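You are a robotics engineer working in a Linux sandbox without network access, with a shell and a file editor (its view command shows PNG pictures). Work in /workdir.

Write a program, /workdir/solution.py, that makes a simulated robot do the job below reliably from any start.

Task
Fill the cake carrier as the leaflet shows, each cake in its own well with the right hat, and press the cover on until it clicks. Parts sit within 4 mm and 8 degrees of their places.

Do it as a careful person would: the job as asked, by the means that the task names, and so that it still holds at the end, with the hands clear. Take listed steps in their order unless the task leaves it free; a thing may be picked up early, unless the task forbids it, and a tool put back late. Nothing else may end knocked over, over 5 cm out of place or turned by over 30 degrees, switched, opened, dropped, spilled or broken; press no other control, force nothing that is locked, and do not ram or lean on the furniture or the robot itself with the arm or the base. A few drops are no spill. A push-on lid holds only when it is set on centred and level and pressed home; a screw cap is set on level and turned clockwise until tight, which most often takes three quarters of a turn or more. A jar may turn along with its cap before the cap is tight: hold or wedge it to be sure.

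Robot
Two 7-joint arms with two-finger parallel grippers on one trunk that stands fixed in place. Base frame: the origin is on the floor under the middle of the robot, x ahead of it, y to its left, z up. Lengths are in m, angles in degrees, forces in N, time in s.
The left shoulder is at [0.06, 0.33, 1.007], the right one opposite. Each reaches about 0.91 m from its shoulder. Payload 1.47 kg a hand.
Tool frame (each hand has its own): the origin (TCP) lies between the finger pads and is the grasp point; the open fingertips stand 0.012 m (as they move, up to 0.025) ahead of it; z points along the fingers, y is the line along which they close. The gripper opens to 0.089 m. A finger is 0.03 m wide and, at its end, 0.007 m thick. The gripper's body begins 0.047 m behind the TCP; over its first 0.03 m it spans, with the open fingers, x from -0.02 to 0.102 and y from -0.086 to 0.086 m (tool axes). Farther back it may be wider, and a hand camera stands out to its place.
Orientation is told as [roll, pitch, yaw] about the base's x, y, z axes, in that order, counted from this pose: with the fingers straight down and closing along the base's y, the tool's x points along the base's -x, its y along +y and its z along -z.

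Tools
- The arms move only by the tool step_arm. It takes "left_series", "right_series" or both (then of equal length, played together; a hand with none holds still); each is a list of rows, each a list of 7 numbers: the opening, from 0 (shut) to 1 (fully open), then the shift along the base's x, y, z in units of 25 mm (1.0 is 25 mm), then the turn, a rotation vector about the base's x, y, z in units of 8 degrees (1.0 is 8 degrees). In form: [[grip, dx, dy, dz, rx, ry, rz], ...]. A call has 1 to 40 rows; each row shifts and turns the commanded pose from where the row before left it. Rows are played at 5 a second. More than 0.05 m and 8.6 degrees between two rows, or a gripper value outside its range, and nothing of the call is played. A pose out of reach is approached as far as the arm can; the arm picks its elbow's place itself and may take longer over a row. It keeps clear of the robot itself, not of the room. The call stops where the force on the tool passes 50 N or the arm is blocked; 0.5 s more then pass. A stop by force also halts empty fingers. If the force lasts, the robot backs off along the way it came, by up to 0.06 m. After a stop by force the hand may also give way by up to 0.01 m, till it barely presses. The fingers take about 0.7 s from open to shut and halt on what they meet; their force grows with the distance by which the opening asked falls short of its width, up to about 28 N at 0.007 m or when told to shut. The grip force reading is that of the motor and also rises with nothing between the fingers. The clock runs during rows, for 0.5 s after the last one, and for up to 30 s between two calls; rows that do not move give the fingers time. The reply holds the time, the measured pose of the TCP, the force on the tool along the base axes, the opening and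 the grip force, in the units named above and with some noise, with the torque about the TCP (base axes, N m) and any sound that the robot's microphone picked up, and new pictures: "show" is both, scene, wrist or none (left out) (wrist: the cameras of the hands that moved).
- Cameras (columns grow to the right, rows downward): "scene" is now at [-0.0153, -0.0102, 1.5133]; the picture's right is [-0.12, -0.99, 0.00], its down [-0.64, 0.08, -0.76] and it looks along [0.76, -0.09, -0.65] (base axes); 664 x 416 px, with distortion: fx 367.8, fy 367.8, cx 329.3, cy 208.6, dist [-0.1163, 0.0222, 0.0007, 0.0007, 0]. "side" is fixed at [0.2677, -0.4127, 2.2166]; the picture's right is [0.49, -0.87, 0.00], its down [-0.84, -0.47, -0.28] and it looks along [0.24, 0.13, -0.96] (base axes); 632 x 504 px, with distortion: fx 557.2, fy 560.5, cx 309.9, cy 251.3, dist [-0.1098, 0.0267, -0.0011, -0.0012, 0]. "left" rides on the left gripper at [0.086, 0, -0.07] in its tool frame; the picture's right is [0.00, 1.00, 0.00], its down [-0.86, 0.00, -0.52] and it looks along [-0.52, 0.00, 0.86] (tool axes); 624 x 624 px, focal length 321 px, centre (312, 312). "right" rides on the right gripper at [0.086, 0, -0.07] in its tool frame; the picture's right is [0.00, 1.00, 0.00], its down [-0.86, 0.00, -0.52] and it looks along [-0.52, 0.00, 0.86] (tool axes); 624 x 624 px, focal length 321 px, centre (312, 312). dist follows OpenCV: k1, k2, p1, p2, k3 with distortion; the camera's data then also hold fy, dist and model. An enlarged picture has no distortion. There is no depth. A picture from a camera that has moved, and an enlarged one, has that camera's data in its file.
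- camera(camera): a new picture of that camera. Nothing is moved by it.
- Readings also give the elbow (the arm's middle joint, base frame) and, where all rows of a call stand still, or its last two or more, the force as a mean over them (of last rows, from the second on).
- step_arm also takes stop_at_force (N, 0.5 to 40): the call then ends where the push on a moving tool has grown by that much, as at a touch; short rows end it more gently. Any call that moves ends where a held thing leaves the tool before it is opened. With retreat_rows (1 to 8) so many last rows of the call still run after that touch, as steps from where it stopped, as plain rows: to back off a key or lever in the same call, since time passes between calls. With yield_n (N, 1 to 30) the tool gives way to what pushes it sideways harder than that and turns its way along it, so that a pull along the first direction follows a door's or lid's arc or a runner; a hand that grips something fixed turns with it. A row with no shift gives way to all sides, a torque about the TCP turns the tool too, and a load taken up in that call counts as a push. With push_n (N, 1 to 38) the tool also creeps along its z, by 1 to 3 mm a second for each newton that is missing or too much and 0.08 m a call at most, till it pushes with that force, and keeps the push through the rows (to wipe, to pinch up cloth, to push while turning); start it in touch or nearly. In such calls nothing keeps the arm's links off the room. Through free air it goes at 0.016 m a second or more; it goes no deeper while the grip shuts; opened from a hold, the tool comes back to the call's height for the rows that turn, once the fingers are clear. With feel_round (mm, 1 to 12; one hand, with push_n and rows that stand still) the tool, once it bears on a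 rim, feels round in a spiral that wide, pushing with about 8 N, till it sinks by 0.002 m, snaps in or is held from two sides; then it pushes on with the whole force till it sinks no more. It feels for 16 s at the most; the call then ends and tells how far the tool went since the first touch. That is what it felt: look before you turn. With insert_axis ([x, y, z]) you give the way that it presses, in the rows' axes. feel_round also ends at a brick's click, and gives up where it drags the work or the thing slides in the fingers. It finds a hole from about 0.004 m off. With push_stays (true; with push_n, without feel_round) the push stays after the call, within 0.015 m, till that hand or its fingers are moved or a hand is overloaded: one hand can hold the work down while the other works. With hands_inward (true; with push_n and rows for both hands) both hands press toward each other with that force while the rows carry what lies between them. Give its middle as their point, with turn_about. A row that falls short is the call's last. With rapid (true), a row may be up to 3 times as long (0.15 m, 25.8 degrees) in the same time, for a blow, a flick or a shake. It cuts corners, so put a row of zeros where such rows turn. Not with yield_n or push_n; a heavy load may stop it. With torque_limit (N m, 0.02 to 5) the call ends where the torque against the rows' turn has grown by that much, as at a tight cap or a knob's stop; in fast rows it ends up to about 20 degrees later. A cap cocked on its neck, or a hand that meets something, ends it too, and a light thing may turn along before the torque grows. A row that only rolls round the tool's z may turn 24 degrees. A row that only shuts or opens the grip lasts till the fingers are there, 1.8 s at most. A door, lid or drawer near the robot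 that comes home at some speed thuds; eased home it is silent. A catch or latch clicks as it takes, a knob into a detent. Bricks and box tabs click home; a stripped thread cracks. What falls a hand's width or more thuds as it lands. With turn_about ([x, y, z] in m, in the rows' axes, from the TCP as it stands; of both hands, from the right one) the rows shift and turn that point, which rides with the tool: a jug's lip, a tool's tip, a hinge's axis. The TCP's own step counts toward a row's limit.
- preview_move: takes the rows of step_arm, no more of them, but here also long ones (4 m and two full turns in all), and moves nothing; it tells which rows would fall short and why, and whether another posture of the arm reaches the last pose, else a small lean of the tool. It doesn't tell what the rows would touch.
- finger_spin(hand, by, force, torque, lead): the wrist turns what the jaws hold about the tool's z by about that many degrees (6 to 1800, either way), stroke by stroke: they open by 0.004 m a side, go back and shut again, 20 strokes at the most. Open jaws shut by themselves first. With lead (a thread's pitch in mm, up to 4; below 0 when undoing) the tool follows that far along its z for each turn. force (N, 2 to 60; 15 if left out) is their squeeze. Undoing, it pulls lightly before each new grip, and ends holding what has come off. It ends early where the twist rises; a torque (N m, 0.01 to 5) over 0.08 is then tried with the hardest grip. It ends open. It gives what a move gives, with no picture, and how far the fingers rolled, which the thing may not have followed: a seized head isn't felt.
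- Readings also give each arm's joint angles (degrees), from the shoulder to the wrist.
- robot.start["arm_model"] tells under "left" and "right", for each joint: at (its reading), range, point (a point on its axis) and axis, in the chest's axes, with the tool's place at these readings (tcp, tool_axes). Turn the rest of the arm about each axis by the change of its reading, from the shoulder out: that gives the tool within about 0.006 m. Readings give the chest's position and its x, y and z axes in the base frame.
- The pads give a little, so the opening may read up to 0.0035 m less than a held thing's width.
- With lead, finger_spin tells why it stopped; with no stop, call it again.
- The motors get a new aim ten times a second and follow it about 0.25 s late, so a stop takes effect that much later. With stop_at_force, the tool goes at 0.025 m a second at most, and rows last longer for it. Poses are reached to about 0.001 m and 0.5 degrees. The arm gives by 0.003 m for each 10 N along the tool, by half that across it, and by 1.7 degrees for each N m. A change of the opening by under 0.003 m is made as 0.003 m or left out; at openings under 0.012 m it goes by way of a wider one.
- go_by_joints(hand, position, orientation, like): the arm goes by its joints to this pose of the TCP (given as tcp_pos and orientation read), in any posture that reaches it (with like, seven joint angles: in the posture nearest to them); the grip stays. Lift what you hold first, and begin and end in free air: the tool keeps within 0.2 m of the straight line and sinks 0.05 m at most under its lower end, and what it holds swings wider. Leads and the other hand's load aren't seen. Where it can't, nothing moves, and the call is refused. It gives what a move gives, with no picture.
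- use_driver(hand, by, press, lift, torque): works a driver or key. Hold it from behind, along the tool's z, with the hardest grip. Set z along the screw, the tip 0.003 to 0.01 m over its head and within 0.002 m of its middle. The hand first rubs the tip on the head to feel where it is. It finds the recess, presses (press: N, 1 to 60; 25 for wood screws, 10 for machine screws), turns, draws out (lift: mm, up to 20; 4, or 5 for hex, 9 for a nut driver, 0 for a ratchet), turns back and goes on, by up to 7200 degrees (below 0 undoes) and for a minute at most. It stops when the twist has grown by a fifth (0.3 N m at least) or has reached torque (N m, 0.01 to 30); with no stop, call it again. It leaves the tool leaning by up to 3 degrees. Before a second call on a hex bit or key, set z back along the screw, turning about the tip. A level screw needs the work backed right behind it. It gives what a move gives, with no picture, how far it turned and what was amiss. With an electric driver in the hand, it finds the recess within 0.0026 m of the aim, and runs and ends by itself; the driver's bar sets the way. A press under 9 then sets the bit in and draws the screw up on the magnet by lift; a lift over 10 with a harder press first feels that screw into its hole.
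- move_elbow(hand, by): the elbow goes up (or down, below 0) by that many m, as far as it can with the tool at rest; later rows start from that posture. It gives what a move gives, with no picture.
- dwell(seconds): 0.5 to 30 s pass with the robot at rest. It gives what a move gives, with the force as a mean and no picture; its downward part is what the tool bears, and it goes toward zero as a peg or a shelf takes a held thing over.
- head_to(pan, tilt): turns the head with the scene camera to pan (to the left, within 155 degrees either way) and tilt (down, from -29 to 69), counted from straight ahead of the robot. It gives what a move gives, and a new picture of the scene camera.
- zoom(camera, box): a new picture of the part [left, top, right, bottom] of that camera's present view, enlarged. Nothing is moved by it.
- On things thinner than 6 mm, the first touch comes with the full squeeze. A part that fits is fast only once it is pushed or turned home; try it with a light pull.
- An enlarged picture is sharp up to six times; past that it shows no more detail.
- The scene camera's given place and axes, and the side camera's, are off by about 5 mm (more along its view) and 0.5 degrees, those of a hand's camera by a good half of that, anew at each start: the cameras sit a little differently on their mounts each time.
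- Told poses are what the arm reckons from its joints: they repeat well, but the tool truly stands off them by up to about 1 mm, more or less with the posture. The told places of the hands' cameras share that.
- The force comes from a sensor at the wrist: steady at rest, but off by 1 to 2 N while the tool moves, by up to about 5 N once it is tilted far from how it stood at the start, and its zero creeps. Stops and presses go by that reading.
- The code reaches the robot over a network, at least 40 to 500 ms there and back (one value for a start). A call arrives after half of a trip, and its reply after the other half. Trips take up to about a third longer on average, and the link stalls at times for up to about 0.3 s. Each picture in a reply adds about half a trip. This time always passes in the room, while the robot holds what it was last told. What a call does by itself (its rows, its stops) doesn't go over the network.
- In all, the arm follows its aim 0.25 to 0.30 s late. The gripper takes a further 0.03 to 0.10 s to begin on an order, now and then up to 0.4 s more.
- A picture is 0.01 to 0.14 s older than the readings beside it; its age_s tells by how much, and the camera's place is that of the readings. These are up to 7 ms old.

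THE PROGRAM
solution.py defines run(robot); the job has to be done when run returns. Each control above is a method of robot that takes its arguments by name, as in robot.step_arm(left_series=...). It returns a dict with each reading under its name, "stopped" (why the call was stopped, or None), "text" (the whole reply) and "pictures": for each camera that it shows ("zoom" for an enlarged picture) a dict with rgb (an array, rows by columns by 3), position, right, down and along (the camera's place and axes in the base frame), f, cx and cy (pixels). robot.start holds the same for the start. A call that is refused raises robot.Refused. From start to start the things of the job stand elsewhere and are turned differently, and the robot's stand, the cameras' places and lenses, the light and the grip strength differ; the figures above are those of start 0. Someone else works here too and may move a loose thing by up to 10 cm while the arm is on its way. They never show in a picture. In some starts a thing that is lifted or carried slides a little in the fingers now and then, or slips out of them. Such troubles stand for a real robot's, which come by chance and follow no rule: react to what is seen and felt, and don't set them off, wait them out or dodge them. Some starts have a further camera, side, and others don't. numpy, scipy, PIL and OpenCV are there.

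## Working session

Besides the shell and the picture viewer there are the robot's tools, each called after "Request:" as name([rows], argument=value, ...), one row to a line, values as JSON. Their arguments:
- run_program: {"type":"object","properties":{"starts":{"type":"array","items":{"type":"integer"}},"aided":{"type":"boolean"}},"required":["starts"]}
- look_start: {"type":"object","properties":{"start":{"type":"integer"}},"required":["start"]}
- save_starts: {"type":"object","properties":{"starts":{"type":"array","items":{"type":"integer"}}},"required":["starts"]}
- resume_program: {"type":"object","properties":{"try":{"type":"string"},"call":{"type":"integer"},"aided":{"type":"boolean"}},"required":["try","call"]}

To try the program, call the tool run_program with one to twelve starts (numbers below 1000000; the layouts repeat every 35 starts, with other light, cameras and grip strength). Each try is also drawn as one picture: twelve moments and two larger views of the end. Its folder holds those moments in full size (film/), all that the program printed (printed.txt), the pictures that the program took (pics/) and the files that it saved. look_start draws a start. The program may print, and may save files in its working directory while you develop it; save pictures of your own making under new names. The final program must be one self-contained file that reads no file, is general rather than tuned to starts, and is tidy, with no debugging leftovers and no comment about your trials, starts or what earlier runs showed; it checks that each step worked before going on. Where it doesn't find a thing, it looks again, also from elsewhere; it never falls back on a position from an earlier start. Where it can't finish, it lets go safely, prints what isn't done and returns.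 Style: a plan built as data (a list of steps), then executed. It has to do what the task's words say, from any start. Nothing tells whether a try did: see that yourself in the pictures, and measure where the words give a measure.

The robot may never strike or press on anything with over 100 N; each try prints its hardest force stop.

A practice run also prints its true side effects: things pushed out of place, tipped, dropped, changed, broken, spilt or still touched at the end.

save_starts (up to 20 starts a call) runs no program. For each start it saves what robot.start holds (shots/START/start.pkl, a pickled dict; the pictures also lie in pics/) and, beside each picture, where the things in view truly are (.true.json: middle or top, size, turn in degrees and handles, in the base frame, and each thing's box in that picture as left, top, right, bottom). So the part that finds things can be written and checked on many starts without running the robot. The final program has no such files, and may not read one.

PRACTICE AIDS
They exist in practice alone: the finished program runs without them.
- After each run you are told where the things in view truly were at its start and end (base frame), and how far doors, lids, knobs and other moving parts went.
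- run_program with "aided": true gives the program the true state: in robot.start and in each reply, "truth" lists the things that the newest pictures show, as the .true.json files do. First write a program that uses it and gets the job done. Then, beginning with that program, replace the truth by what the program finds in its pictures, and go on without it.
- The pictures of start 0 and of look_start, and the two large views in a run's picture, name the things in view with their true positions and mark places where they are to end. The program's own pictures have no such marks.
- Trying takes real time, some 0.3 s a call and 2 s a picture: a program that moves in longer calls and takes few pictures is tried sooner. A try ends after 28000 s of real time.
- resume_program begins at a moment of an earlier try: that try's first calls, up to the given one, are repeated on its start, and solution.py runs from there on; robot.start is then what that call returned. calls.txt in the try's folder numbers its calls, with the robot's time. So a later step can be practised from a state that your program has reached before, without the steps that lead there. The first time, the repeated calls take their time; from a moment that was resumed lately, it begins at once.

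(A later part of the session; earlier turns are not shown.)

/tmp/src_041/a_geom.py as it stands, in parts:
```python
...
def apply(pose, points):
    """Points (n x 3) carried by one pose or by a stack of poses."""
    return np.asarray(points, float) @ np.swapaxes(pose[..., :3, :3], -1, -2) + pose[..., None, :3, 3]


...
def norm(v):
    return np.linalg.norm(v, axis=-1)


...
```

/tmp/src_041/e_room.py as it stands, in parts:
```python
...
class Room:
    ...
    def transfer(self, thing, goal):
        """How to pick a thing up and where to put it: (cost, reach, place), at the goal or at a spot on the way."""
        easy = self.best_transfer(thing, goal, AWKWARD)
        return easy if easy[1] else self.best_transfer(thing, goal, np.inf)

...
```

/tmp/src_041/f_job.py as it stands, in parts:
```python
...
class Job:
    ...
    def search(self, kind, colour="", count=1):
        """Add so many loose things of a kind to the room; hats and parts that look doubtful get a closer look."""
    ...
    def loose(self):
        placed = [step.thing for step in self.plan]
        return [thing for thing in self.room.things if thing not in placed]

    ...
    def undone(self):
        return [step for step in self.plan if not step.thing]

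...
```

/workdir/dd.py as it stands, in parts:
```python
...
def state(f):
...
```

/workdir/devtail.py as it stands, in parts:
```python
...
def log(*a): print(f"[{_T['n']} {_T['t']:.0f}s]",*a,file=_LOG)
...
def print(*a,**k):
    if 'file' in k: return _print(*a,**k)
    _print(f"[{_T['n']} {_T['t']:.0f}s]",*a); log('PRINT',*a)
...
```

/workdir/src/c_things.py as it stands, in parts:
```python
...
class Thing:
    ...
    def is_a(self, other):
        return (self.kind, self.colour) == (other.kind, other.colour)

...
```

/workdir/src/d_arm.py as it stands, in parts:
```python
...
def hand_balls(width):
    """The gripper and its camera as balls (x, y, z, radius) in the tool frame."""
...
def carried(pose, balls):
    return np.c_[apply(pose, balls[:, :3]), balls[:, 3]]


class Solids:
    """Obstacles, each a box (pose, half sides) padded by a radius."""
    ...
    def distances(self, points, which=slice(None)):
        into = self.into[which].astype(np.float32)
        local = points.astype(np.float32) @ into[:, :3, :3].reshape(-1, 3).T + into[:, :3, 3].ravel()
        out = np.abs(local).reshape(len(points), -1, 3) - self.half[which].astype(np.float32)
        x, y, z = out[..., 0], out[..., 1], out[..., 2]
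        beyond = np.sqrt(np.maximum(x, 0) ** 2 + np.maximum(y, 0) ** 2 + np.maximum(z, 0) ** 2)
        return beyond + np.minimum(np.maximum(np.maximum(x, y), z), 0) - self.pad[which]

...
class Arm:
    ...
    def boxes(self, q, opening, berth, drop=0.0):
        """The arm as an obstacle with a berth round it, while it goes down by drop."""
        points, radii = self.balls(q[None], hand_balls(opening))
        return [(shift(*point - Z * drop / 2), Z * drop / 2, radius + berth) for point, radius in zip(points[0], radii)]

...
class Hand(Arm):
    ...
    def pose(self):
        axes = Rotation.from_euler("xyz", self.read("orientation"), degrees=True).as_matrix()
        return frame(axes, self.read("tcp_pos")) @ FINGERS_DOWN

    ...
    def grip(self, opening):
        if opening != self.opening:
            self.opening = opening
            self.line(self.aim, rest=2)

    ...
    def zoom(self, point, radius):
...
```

```bash
cd /workdir && ls runs/044_start708/st | tr '\n' ' '; grep 'found block' runs/044_start708/log.txt | cut -c1-140; cat > a.py <<'E'
from dd import *
job=state('runs/044_start708/st/0405_hat.pkl'); room=job.room
st=job.undone()[0]; th=[t for t in job.loose() if t.is_a(st)][0]
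for k in range(5):
    c,r,pl=room.transfer(th,st.place); room.tried.append(r)
    B=hand_balls(r.grip.approach); P=carried(r.pose,B)
    print(k,r.hand.name,r.pose[:3,3],'x',r.pose[:3,0],'y',r.pose[:3,1])
    for o in room.things:
        d=Solids(o.boxes()).distances(P[:,:3]).min(1)-P[:,3]
        if d.min()<.02: print('   ',o,round(d.min()*1000,1),B[d.argmin()],P[d.argmin()])
    print('    low',(P[:,2]-P[:,3]).min())
print([(str(t),t.middle) for t in job.loose()])
E
python a.py
```

```text
0045_insert.pkl 0071_cake.pkl 0099_cake.pkl 0125_cake.pkl 0151_cake.pkl 0178_cake.pkl 0201_cake.pkl 0224_hat.pkl 0271_hat.pkl 0315_hat.pkl 0343_hat.pkl 0377_hat.pkl 0405_hat.pkl 0477_hat.pkl 0552_hat.pkl 0631_hat.pkl 0678_hat.pkl 0729_cover.pkl [11 24s]   found block q0.70 at [ 0.484 -0.443  0.752] tilt 0
[360 693s]   found block q0.66 at [ 0.483 -0.443  0.752] tilt 0
[463 905s]   found block q0.69 at [ 0.484 -0.444  0.752] tilt 0
[539 1066s]   found block q0.58 at [ 0.484 -0.443  0.752] tilt 0
[617 1238s]   found block q0.68 at [ 0.484 -0.443  0.752] tilt 0
0 right [ 0.4466 -0.3482  0.78  ] x [-0.184   0.9604  0.2094] y [0.9821 0.1881 0.    ]
    block 1.4 [-0.0115  0.0095  0.0129  0.0035] [ 0.4576 -0.3548  0.7649  0.0035]
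    pink hat -1.7 [-0.0135  0.0075  0.0234  0.0015] [ 0.4556 -0.3549  0.7543  0.0015]
    low 0.7527511338563313
1 right [ 0.4466 -0.3482  0.78  ] x [ 0.184  -0.9604 -0.2094] y [-0.9821 -0.1881 -0.    ]
    block 1.4 [ 0.0115 -0.0095  0.0129  0.0035] [ 0.4576 -0.3548  0.7649  0.0035]
    pink hat -1.7 [0.0135 0.0075 0.0234 0.0015] [ 0.4408 -0.3577  0.7543  0.0015]
    low 0.7527511338563313
2 right [ 0.4466 -0.3482  0.78  ] x [-0.184   0.9604  0.2094] y [0.9821 0.1881 0.    ]
    block 1.4 [-0.0115  0.0095  0.0129  0.0035] [ 0.4576 -0.3548  0.7649  0.0035]
    pink hat -1.7 [-0.0135  0.0075  0.0234  0.0015] [ 0.4556 -0.3549  0.7543  0.0015]
    low 0.7527511338563313
3 right [ 0.4466 -0.3482  0.78  ] x [ 0.184  -0.9604 -0.2094] y [-0.9821 -0.1881 -0.    ]
    block 1.4 [ 0.0115 -0.0095  0.0129  0.0035] [ 0.4576 -0.3548  0.7649  0.0035]
    pink hat -1.7 [0.0135 0.0075 0.0234 0.0015] [ 0.4408 -0.3577  0.7543  0.0015]
    low 0.7527511338563313
4 right [ 0.4466 -0.3482  0.78  ] x [-0.184   0.9604  0.2094] y [0.9821 0.1881 0.    ]
    block 1.4 [-0.0115  0.0095  0.0129  0.0035] [ 0.4576 -0.3548  0.7649  0.0035]
    pink hat -1.7 [-0.0135  0.0075  0.0234  0.0015] [ 0.4556 -0.3549  0.7543  0.0015]
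    low 0.7527511338563313
[('leaflet', array([ 0.8434, -0.0935,  0.8704])), ('block', array([ 0.4834, -0.443 ,  0.752 ])), ('sheet', array([0.5428, 0.1777, 0.742 ])), ('cover', array([ 0.8549, -0.4623,  0.796 ])), ('pink hat', array([ 0.4501, -0.3663,  0.7566])), ('blue hat', array([ 0.6451, -0.3884,  0.7531]))]
```

```bash
cd /workdir && cat > /tmp/cl.py <<'E'
import glob,os,sys
run,pic,n=sys.argv[1],int(sys.argv[2]),int(sys.argv[3])
Z=sorted(int(os.path.basename(f).split('_')[0]) for f in glob.glob(f'runs/{run}/pics/*zoom.png'))
C=[l.split() for l in open(f'runs/{run}/calls.txt')]
k=[i for i,c in enumerate(C) if c[3]=='zoom'][Z.index(pic)]
print(pic,' '.join(f"{C[i][0]}:{C[i][3][0]}{float(C[i][1])-float(C[i-1][1]):.1f}" for i in range(k,k+n)))
E
for p in 87 118 147 177 252 278 342 404; do python /tmp/cl.py 043_start711 $p 18; done
cat > a.py <<'E'
import glob,re,numpy as np
np.set_printoptions(precision=2,suppress=True,linewidth=170)
R=[];S=[];V=[]
for f in sorted(glob.glob('runs/0[34]*_start*/log.txt')):
    if f[5:8] not in('037','039','040','041','044'): continue
    lean=None; prev=''; rev=False
    for l in open(f):
        m=re.search(r'transfer .* cake .*lean (\d+)',l)
        if m: lean=int(m[1])
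        m=re.search(r'\[(\d+) .*hold True (.*) cake q([\d.]+).*err \[(.*?)\] ttilt (\d+) shift \[(.*?)\] \[(.*?)\] w ([\d.]+) ([\d.]+)',l)
        if m: R.append((lean,m[2],float(m[3]),np.array(m[4].split(),float),np.array(m[6].split(),float),f[5:-8],m[1],float(m[8]),float(m[9])))
        if 'REVIEW' in l: rev=True
        if 'DO ' in l: rev=False
        m=re.search(r'sees (\w+) (.*) cake q([\d.]+).*ttilt (\d+)',l)
        if m and 'lower short' in prev: S.append((float(m[3]),int(m[4])))
        if m and rev: V.append((float(m[3]),int(m[4])))
        prev=l
for lean in sorted({r[0] for r in R}):
    for c in ('lemon','red velvet','chocolate'):
        X=[r for r in R if r[0]==lean and r[1]==c]
        if X: e=np.array([np.hypot(*r[3][:2]) for r in X]); print(lean,c,len(X),'xy err mean %.1f max %.1f'%(e.mean(),e.max()),'q',np.mean([r[2] for r in X]).round(2),'shift',np.mean([r[4] for r in X],0),np.std([r[4] for r in X],0))
for r in sorted(R,key=lambda r:-np.hypot(*r[3][:2]))[:8]: print(r)
print('after placing',sorted(S)[:10]); print('review',sorted(V)[:14])
print('force',np.percentile([r[8] for r in R],[0,10,50,90,100]),'w',np.percentile([r[7]*1000 for r in R],[0,10,50,90,100]))
E
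python a.py
```

```text
87 69:z0.1 70:s0.9 71:s2.8 72:s5.0 73:s1.4 74:s2.2 75:g1.6 76:g1.9 77:s1.6 78:z0.1 79:s0.9 80:z0.1 81:s0.9 82:s2.9 83:s4.8 84:s1.4 85:s2.2 86:s0.8
118 96:z0.1 97:s0.9 98:s2.8 99:s4.8 100:s2.2 101:s2.2 102:g1.5 103:s0.8 104:z0.1 105:s0.9 106:z0.1 107:s0.9 108:s2.8 109:s4.8 110:s1.5 111:s2.2 112:s0.8 113:z0.1
147 121:z0.1 122:s1.0 123:s2.8 124:s5.0 125:s2.2 126:s2.2 127:g2.5 128:s0.8 129:z0.1 130:s0.9 131:z0.1 132:s0.9 133:s2.8 134:s4.8 135:s1.6 136:s2.2 137:s0.9 138:z0.0
177 148:z0.1 149:s1.0 150:s2.8 151:s4.8 152:s2.3 153:s2.2 154:g2.0 155:s0.8 156:z0.1 157:s0.9 158:z0.1 159:s0.9 160:s2.9 161:s3.9 162:s1.5 163:s2.2 164:s0.8 165:z0.1
252 216:z0.1 217:s0.9 218:s2.8 219:s4.9 220:s2.3 221:s2.2 222:g2.5 223:g2.6 224:s0.9 225:z0.1 226:s0.9 227:z0.1 228:s1.9 229:s2.8 230:s4.8 231:s1.4 232:s2.2 233:s0.8
278 240:z0.1 241:s0.9 242:s2.8 243:s4.9 244:s2.2 245:s1.3 246:s1.4 247:s1.4 248:s1.5 249:s1.4 250:s1.4 251:s1.4 252:s1.4 253:s1.4 254:s0.8 255:g2.0 256:s2.4 257:g0.8
342 299:z0.1 300:s1.1 301:s2.8 302:s5.0 303:s2.4 304:s1.1 305:s1.8 306:s1.4 307:s1.5 308:s1.4 309:s1.4 310:s1.4 311:s1.4 312:s1.6 313:s0.8 314:g2.0 315:s2.2 316:g0.8
404 358:z0.1 359:s1.1 360:s2.8 361:s4.8 362:s2.0 363:s2.3 364:g1.5 365:s0.8 366:z0.1 367:s1.9 368:z0.1 369:s4.2 370:s1.6 371:s2.3 372:g1.3 373:g1.5 374:s1.4 375:g0.8
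10 lemon 46 xy err mean 1.1 max 2.4 q 0.8 shift [0.27 0.05 0.53] [0.99 0.11 0.86]
10 red velvet 51 xy err mean 1.1 max 4.2 q 0.77 shift [-0.    0.08  0.95] [1.27 0.2  1.32]
10 chocolate 51 xy err mean 1.1 max 4.7 q 0.79 shift [0.13 0.08 0.96] [1.16 0.11 0.97]
25 lemon 11 xy err mean 0.6 max 1.6 q 0.75 shift [0.42 0.12 0.81] [1.23 0.29 1.08]
25 red velvet 4 xy err mean 0.5 max 0.7 q 0.72 shift [-0.25  0.05  1.  ] [1.29 0.05 1.49]
25 chocolate 6 xy err mean 0.8 max 1.1 q 0.76 shift [-0.22  0.15  1.07] [0.85 0.17 1.11]
35 chocolate 1 xy err mean 0.2 max 0.2 q 0.78 shift [0.5 0.  0.5] [0. 0. 0.]
(10, 'chocolate', 0.83, array([ 4. , -2.5,  7.6]), array([ 1.6,  0.2, -1.3]), '039_start24', '166', 0.0423, 7.7)
(10, 'chocolate', 0.9, array([ 3.6, -2.9,  7.3]), array([ 0.1,  0. , -0. ]), '039_start24', '174', 0.0423, 7.3)
(10, 'chocolate', 0.81, array([ 2.9, -3.2,  7.7]), array([ 0.1,  0. , -0.1]), '039_start24', '182', 0.0423, 7.5)
(10, 'red velvet', 0.67, array([-1. , -4.1, -2.6]), array([-4.5, -0. ,  5. ]), '044_start711', '157', 0.0408, 7.0)
(10, 'red velvet', 0.64, array([-0.7, -3.7,  5. ]), array([ 2.6,  0.8, -1.8]), '039_start22', '224', 0.0424, 6.3)
(10, 'chocolate', 0.77, array([ 2.2, -2.5,  5.9]), array([ 0.3, -0. , -0.3]), '039_start24', '158', 0.0423, 7.1)
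(10, 'chocolate', 0.77, array([ 2.6, -1.4,  5.6]), array([-1.8, -0.2,  1.3]), '039_start24', '191', 0.0423, 7.2)
(10, 'chocolate', 0.78, array([ 1.7, -2.3,  5.1]), array([ 3. , -0.2,  1.1]), '039_start24', '150', 0.0423, 7.1)
after placing [(0.26, 26), (0.64, 0), (0.64, 0), (0.64, 0), (0.69, 0), (0.7, 0), (0.7, 0), (0.72, 0), (0.73, 0), (0.73, 0)]
review [(0.65, 26), (0.78, 0), (0.91, 0), (0.92, 0), (0.93, 0), (0.93, 0), (0.93, 0), (0.93, 0), (0.93, 0), (0.93, 0), (0.94, 0), (0.94, 0), (0.94, 0), (0.94, 0)]
force [ 4.9   6.3   7.6   9.01 10.4 ] w [40.8 41.6 42.3 42.9 43.2]
```

```bash
cd /workdir && cat > solution.py <<'E'
import numpy as np
def show(tag,r):
    t=[x for x in r.get('truth',[]) if 'lemon' in x['name']]
    print(tag,r['time_s'],r.get('stopped'),r['left_tcp_pos'],r['left_orientation'],'F',r['left_contact_force'],'w',r['left_width'],r['left_finger_force'],[(x['centre'],x['tilt'],x['size']) for x in t if x['centre'][1]>.2])
def run(robot):
    print(robot.start.get('text','')[:300]); show('start',robot.start)
    g=.0395/.0888
    for k in range(3): show('still',robot.step_arm(left_series=[[g,0,0,0,0,0,0]]*3,show='wrist'))
    for k in range(3): show('lift',robot.step_arm(left_series=[[g,0,0,.4,0,0,0]]*3,show='wrist'))
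E
python - <<'E'
C=[l.split() for l in open('/workdir/runs/043_start700/calls.txt')]
print(' '.join(f"{C[i][0]}:{C[i][3][0]}{float(C[i][1])-float(C[i-1][1]):.1f}" for i in range(len(C)-32,len(C))))
E
tail -12 runs/044_start700/log.txt | cut -c1-230
```

```text
574:s0.8 575:z0.1 576:g2.7 577:s1.7 578:s0.9 579:z0.1 580:g2.6 581:s1.6 582:z0.1 583:s2.2 584:g3.1 585:s1.6 586:z0.1 587:s1.0 588:s2.8 589:s5.1 590:s1.6 591:s2.2 592:g1.6 593:g1.6 594:s0.8 595:z0.1 596:s1.0 597:z0.1 598:s1.0 599:s4.4 600:s5.0 601:s3.5 602:s1.4 603:s3.0 604:g2.3 605:s1.7
[655 1185s]   MOVED clear carrier cover [0.861, -0.427, 0.811] [0.86, -0.426, 0.891]
[656 1186s]   MOVED clear carrier cover [0.86, -0.426, 0.891] [0.746, -0.207, 0.941]
[657 1188s]   MOVED clear carrier cover [0.746, -0.207, 0.941] [0.672, -0.088, 0.93]
[659 1189s]   hold True cover q0.97 at [ 0.671 -0.088  0.93 ] tilt 1 err [-0.7  0.3  0.4] ttilt 1 dyaw 0.2 shift [ 1.3 -0.3 -0.1] [ 0.3 -0.1 -0. ] w 0.0161 28.0
[661 1190s]   sees True base q0.76 at [ 0.672 -0.088  0.751] tilt 0 err [-0.8 -0.4 -0.1] ttilt 0 dyaw 0.0
[663 1195s]   MOVED clear carrier cover [0.673, -0.088, 0.93] [0.673, -0.089, 0.845]
[664 1200s]   MOVED clear carrier cover [0.673, -0.089, 0.845] [0.673, -0.089, 0.816]
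[664 1200s]   lower short 2.1 xy [0.2 0.7] ang 0.3 F [-0.4  0.5  1.4] w 0.0161
[665 1203s]   ! step_arm stopped in row 13 (right hand): the force on the tool changed by as much as was asked; the commanded pose now  ['heard: snap'] [[-0.7, 0.4, 0.0], [-1.2, -0.2, 1.1]]
[665 1203s]   release w 0.0161
[667 1208s] LET GO
[669 1212s] PRINT The carrier is filled and its cover has clicked home.
```

Request:
resume_program(try="043_start711", call=244, aided=true)

```text
start 711: the program ran to its end; ended at 445 s after 6 calls; force stops 0; side effects: pc cake5 broken; pc cake5 is still touched; picture: runs/045_start711/film.png
truly, at the start (base frame, m): teal carrier base middle [0.715, -0.021, 0.751], turned -15.0 degrees; white six well insert middle [0.83, 0.293, 0.761], turned -89.0 degrees; lemon bite cake middle [0.622, 0.287, 0.767], turned -86.0 degrees; blue hat pick middle [0.527, -0.131, 0.751], turned -176.0 degrees; red velvet bite cake middle [0.527, 0.429, 0.765], turned -164.0 degrees; green hat pick middle [0.513, -0.344, 0.75], turned 154.0 degrees; chocolate bite cake middle [0.634, 0.377, 0.767], turned -19.0 degrees; pink hat pick middle [0.697, -0.185, 0.751], turned -83.0 degrees; chocolate bite cake middle [0.628, 0.2, 0.767], turned -86.0 degrees; pink hat pick middle [0.62, -0.586, 0.75], turned 179.0 degrees; red velvet bite cake middle [0.547, 0.193, 0.767], turned -86.0 degrees; green hat pick middle [0.552, 0.002, 0.75], turned -122.0 degrees; lemon bite cake middle [0.54, 0.281, 0.767], turned -86.0 degrees; blue hat pick middle [0.539, -0.359, 0.76], turned -105.0 degrees; clear carrier cover middle [0.769, -0.419, 0.811], turned -102.0 degrees; pick block middle [0.58, -0.323, 0.752], turned -90.0 degrees
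truly, at the end (base frame, m): teal carrier base middle [0.715, -0.02, 0.751], turned -15.0 degrees; white six well insert middle [0.715, -0.02, 0.765], turned 165.0 degrees; lemon bite cake middle [0.8, 0.0, 0.767], turned -78.0 degrees; blue hat pick middle [0.527, -0.131, 0.751], turned -176.0 degrees; red velvet bite cake middle [0.726, 0.017, 0.767], turned 97.0 degrees; green hat pick middle [0.513, -0.344, 0.75], turned 154.0 degrees; chocolate bite cake middle [0.634, 0.377, 0.767], turned -19.0 degrees; pink hat pick middle [0.697, -0.185, 0.751], turned -83.0 degrees; chocolate bite cake middle [0.778, -0.077, 0.767], turned -98.0 degrees; pink hat pick middle [0.62, -0.586, 0.75], turned 179.0 degrees; red velvet bite cake middle [0.705, -0.057, 0.774], turned -56.0 degrees; green hat pick middle [0.552, 0.002, 0.75], turned -122.0 degrees; lemon bite cake middle [0.541, 0.281, 0.857], turned -86.0 degrees; blue hat pick middle [0.539, -0.359, 0.76], turned -105.0 degrees; clear carrier cover middle [0.769, -0.419, 0.811], turned -102.0 degrees; small baking sheet middle [0.581, 0.284, 0.742], turned -86.0 degrees
time_s: 437.8
left_tcp_pos: [0.5396, 0.2804, 0.7916]
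left_orientation: [-1.3, 9.7, 170.5]
left_contact_force: [-0.7, 0.1, 1.0]
left_mean force: [-0.89, -0.18, 1.5]
left_ft_torque: [0.01, -0.08, 0.0]
left_width: 0.0413
left_finger_force: 9.3
left_joint angles: [2.0, 14.6, 3.8, 134.9, -4.4, 20.8, 0.2]
start 437.8 stopped in row 3 (left hand): the held thing left the tool; the commanded pose is now the measured one [0.5396, 0.2804, 0.7916] [-1.3, 9.7, 170.5] F [-0.7, 0.1, 1.0] w 0.0413 9.3 [([0.541, 0.281, 0.767], 0, [0.051, 0.051, 0.046])]
still 439.0 stopped in row 3 (left hand): the held thing left the tool; the commanded pose is now the measured one [0.5394, 0.2803, 0.7919] [-1.3, 9.7, 170.6] F [-0.7, 0.1, 0.7] w 0.0419 6.7 [([0.541, 0.281, 0.767], 0, [0.051, 0.051, 0.046])]
still 440.2 stopped in row 3 (left hand): the held thing left the tool; the commanded pose is now the measured one [0.5394, 0.2803, 0.7919] [-1.3, 9.7, 170.6] F [-0.4, 0.1, 0.6] w 0.0419 6.8 [([0.541, 0.281, 0.767], 0, [0.051, 0.051, 0.046])]
still 441.3 stopped in row 3 (left hand): the held thing left the tool; the commanded pose is now the measured one [0.5394, 0.2803, 0.7923] [-1.3, 9.7, 170.6] F [-0.5, 0.1, 0.6] w 0.0424 8.0 [([0.541, 0.281, 0.767], 0, [0.051, 0.051, 0.046])]
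lift 442.6 None [0.5388, 0.2807, 0.8226] [-1.3, 9.7, 170.6] F [-0.5, -0.4, 0.2] w 0.0403 3.7 [([0.541, 0.281, 0.797], 0, [0.051, 0.051, 0.046])]
lift 443.8 None [0.5388, 0.2795, 0.8524] [-1.3, 9.7, 170.6] F [-0.6, -0.1, -0.2] w 0.0403 3.5 [([0.541, 0.28, 0.827], 0, [0.051, 0.051, 0.046])]
lift 445.1 None [0.5387, 0.2803, 0.883] [-1.3, 9.7, 170.6] F [-0.5, -0.3, 0.0] w 0.0403 3.7 [([0.541, 0.281, 0.857], 0, [0.051, 0.051, 0.046])]
```

```bash
cd /workdir && cat > solution.py <<'E'
import numpy as np
def show(tag,r):
    print(tag,r['time_s'],'STOP' if r.get('stopped') else '',r['left_tcp_pos'],'F',r['left_contact_force'],'w',r['left_width'],r['left_finger_force'])
def run(robot):
    g=.0395/.0888; o=.06/.0888
    for k in range(3):
        show('open',robot.step_arm(left_series=[[o,0,0,0,0,0,0]]*3))
        show('shut',robot.step_arm(left_series=[[g,0,0,0,0,0,0]]*3))
    show('open',robot.step_arm(left_series=[[o,0,0,0,0,0,0]]*3))
E
```

```text
(no output)
```

Request:
resume_program(try="043_start711", call=244)

```text
start 711: the program ran to its end; ended at 448 s after 7 calls; force stops 0; side effects: pc cake5 broken; picture: runs/046_start711/film.png
truly, at the start (base frame, m): teal carrier base middle [0.715, -0.021, 0.751], turned -15.0 degrees; white six well insert middle [0.83, 0.293, 0.761], turned -89.0 degrees; lemon bite cake middle [0.622, 0.287, 0.767], turned -86.0 degrees; blue hat pick middle [0.527, -0.131, 0.751], turned -176.0 degrees; red velvet bite cake middle [0.527, 0.429, 0.765], turned -164.0 degrees; green hat pick middle [0.513, -0.344, 0.75], turned 154.0 degrees; chocolate bite cake middle [0.634, 0.377, 0.767], turned -19.0 degrees; pink hat pick middle [0.697, -0.185, 0.751], turned -83.0 degrees; chocolate bite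 cake middle [0.628, 0.2, 0.767], turned -86.0 degrees; pink hat pick middle [0.62, -0.586, 0.75], turned 179.0 degrees; red velvet bite cake middle [0.547, 0.193, 0.767], turned -86.0 degrees; green hat pick middle [0.552, 0.002, 0.75], turned -122.0 degrees; lemon bite cake middle [0.54, 0.281, 0.767], turned -86.0 degrees; blue hat pick middle [0.539, -0.359, 0.76], turned -105.0 degrees; clear carrier cover middle [0.769, -0.419, 0.811], turned -102.0 degrees; pick block middle [0.58, -0.323, 0.752], turned -90.0 degrees
truly, at the end (base frame, m): teal carrier base middle [0.715, -0.02, 0.751], turned -15.0 degrees; white six well insert middle [0.715, -0.02, 0.765], turned 165.0 degrees; lemon bite cake middle [0.8, 0.0, 0.767], turned -78.0 degrees; blue hat pick middle [0.527, -0.131, 0.751], turned -176.0 degrees; red velvet bite cake middle [0.726, 0.017, 0.767], turned 97.0 degrees; green hat pick middle [0.513, -0.344, 0.75], turned 154.0 degrees; chocolate bite cake middle [0.634, 0.377, 0.767], turned -19.0 degrees; pink hat pick middle [0.697, -0.185, 0.751], turned -83.0 degrees; chocolate bite cake middle [0.778, -0.077, 0.767], turned -98.0 degrees; pink hat pick middle [0.62, -0.586, 0.75], turned 179.0 degrees; red velvet bite cake middle [0.705, -0.057, 0.774], turned -56.0 degrees; green hat pick middle [0.552, 0.002, 0.75], turned -122.0 degrees; lemon bite cake middle [0.542, 0.28, 0.767], turned -86.0 degrees; blue hat pick middle [0.539, -0.359, 0.76], turned -105.0 degrees; clear carrier cover middle [0.769, -0.419, 0.811], turned -102.0 degrees; small baking sheet middle [0.581, 0.284, 0.742], turned -86.0 degrees
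open 439.2  [0.5396, 0.2803, 0.7917] F [-0.5, -0.1, -0.1] w 0.06 0.1
shut 440.6  [0.5397, 0.2802, 0.7924] F [-0.6, -0.4, 1.8] w 0.0408 3.4
open 442.0  [0.5398, 0.2804, 0.7912] F [-0.3, -0.1, 0.2] w 0.0605 0.0
shut 443.8 STOP [0.5398, 0.2803, 0.7909] F [-0.5, -0.2, 0.4] w 0.0424 10.3
open 445.2  [0.5398, 0.2803, 0.791] F [-0.6, -0.2, 0.4] w 0.06 0.1
shut 447.0 STOP [0.5396, 0.2802, 0.7907] F [-0.5, 0.1, 0.5] w 0.0413 3.6
open 448.4  [0.5396, 0.2801, 0.7907] F [-0.4, -0.1, 0.3] w 0.0605 0.1
```

```bash
cd /workdir && cat > solution.py <<'E'
import numpy as np
from scipy.spatial.transform import Rotation as Ro
def run(robot):
    W=.0888; r=robot.start
    P0=np.array([.5396,.2804,.7913]); R0=Ro.from_euler('xyz',r['left_orientation'],degrees=True)
    C0=np.array([.541,.281,.773]); S={'r':r}
    def step(rows,**k): S['r']=robot.step_arm(left_series=rows,**k); return S['r']
    def goto(P,R):
        for _ in range(2):
            r=S['r']; d=P-r['left_tcp_pos']; t=(R*Ro.from_euler('xyz',r['left_orientation'],degrees=True).inv()).as_rotvec(degrees=True)
            n=int(max(np.linalg.norm(t)/5,1))+1
            if np.linalg.norm(d)>.0008 or np.linalg.norm(t)>.6: step([[.066/W,*(d/n/.025),*(t/n/8)]]*n+[[.066/W,0,0,0,0,0,0]])
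    V=[{}]+[dict(yaw=y) for y in(-12,-8,-4,4,8,12)]+[dict(dz=z) for z in(-.008,-.004,.003)]+[dict(lean=l) for l in(-10,15,28)]+[dict(dx=x) for x in(-.005,.005)]+[dict(dy=y) for y in(-.002,.002)]+[dict(roll=a) for a in(-4,4)]+[{}]
    for v in V:
        r=step([[.066/W,0,0,0,0,0,0]],show='wrist')
        t=[x for x in r['truth'] if 'lemon' in x['name'] and x['centre'][1]>.2][0]; C=np.array([*t['centre'][:2],.773])
        ax=R0.as_matrix(); Q=Ro.from_euler('z',v.get('yaw',0),degrees=True)*Ro.from_rotvec(ax[:,1]*v.get('lean',0)+ax[:,0]*v.get('roll',0),degrees=True)
        P=C+Q.apply(P0-C0+ax[:,0]*v.get('dx',0)+ax[:,1]*v.get('dy',0))+[0,0,v.get('dz',0)]
        out=[]
        for k in range(8):
            if k%4==0: goto(P,Q*R0)
            r=step([[.0395/W,0,0,0,0,0,0]]*3); out.append(('L' if r['stopped'] else '')+f"{r['left_finger_force']:.0f}")
            step([[.066/W,0,0,0,0,0,0]]*2)
        print(v,t['yaw'],' '.join(out))
E
```

```text
(no output)
```

Request:
resume_program(try="043_start711", call=243, aided=true)

```text
start 711: the program ran to its end; ended at 976 s after 375 calls; force stops 0; side effects: pc cake5 broken; picture: runs/047_start711/film.png
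truly, at the start (base frame, m): teal carrier base middle [0.715, -0.021, 0.751], turned -15.0 degrees; white six well insert middle [0.83, 0.293, 0.761], turned -89.0 degrees; lemon bite cake middle [0.622, 0.287, 0.767], turned -86.0 degrees; blue hat pick middle [0.527, -0.131, 0.751], turned -176.0 degrees; red velvet bite cake middle [0.527, 0.429, 0.765], turned -164.0 degrees; green hat pick middle [0.513, -0.344, 0.75], turned 154.0 degrees; chocolate bite cake middle [0.634, 0.377, 0.767], turned -19.0 degrees; pink hat pick middle [0.697, -0.185, 0.751], turned -83.0 degrees; chocolate bite cake middle [0.628, 0.2, 0.767], turned -86.0 degrees; pink hat pick middle [0.62, -0.586, 0.75], turned 179.0 degrees; red velvet bite cake middle [0.547, 0.193, 0.767], turned -86.0 degrees; green hat pick middle [0.552, 0.002, 0.75], turned -122.0 degrees; lemon bite cake middle [0.54, 0.281, 0.767], turned -86.0 degrees; blue hat pick middle [0.539, -0.359, 0.76], turned -105.0 degrees; clear carrier cover middle [0.769, -0.419, 0.811], turned -102.0 degrees; pick block middle [0.58, -0.323, 0.752], turned -90.0 degrees
truly, at the end (base frame, m): teal carrier base middle [0.715, -0.02, 0.751], turned -15.0 degrees; white six well insert middle [0.715, -0.02, 0.765], turned 165.0 degrees; lemon bite cake middle [0.8, 0.0, 0.767], turned -78.0 degrees; blue hat pick middle [0.527, -0.131, 0.751], turned -176.0 degrees; red velvet bite cake middle [0.726, 0.017, 0.767], turned 97.0 degrees; green hat pick middle [0.513, -0.344, 0.75], turned 154.0 degrees; chocolate bite cake middle [0.634, 0.377, 0.767], turned -19.0 degrees; pink hat pick middle [0.697, -0.185, 0.751], turned -83.0 degrees; chocolate bite cake middle [0.778, -0.077, 0.767], turned -98.0 degrees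; pink hat pick middle [0.62, -0.586, 0.75], turned 179.0 degrees; red velvet bite cake middle [0.705, -0.057, 0.774], turned -56.0 degrees; green hat pick middle [0.552, 0.002, 0.75], turned -122.0 degrees; lemon bite cake middle [0.58, 0.277, 0.767], turned -72.0 degrees; blue hat pick middle [0.539, -0.359, 0.76], turned -105.0 degrees; clear carrier cover middle [0.769, -0.419, 0.811], turned -102.0 degrees; small baking sheet middle [0.581, 0.284, 0.742], turned -86.0 degrees
{} -86.0 8 6 8 7 7 6 6 6
{'yaw': -12} -88.0 7 7 L3 L9 4 5 L5 4
{'yaw': -8} -88.0 L6 L8 3 3 3 L6 6 6
{'yaw': -4} -89.0 L4 L6 2 3 L8 2 3 L6
{'yaw': 4} -90.0 4 7 4 3 L2 4 3 2
{'yaw': 8} -83.0 L5 5 2 L9 L18 L1 2 3
{'yaw': 12} -79.0 3 2 2 3 L4 2 2 2
{'dz': -0.008} -75.0 19 L3 3 2 L5 4 2 3
{'dz': -0.004} -75.0 L2 2 2 4 2 3 2 3
{'dz': 0.003} -75.0 23 L6 L7 L9 L8 L6 L9 L6
{'lean': -10} -75.0 3 3 3 2 3 3 5 5
{'lean': 15} -75.0 4 L5 4 3 3 3 2 3
{'lean': 28} -75.0 3 3 3 5 5 3 3 4
{'dx': -0.005} -75.0 L4 4 2 2 2 2 3 4
{'dx': 0.005} -74.0 2 2 3 3 3 6 4 3
{'dy': -0.002} -74.0 2 3 4 3 3 3 3 3
{'dy': 0.002} -74.0 4 2 3 2 3 4 3 3
{'roll': -4} -73.0 3 2 3 L5 3 2 L4 5
{'roll': 4} -73.0 2 3 2 3 L4 5 5 L4
{} -72.0 L0 3 2 3 3 2 4 5
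```

```bash
cd /workdir && ./build.sh final && md5sum solution.py /tmp/final_v1.py && wc -l src/*.py solution.py && cat build.sh
```

```text
1948 solution.py
4278ba589cd244b3f8d8f711c788046e  solution.py
4278ba589cd244b3f8d8f711c788046e  /tmp/final_v1.py
    98 src/a_geom.py
   216 src/b_view.py
   278 src/c_things.py
   382 src/d_arm.py
   338 src/e_room.py
   632 src/f_job.py
  1948 solution.py
  3892 total
#!/bin/sh
# build.sh [final]
cd /workdir
python - "$1" <<'P'
import glob,sys
s='\n\n'.join(open(f).read().strip('\n')+'\n' for f in sorted(glob.glob('src/*.py')))
if sys.argv[1]!='final': s+=open('devtail.py').read()
compile(s,'solution.py','exec'); open('solution.py','w').write(s)
P
wc -l solution.py
```

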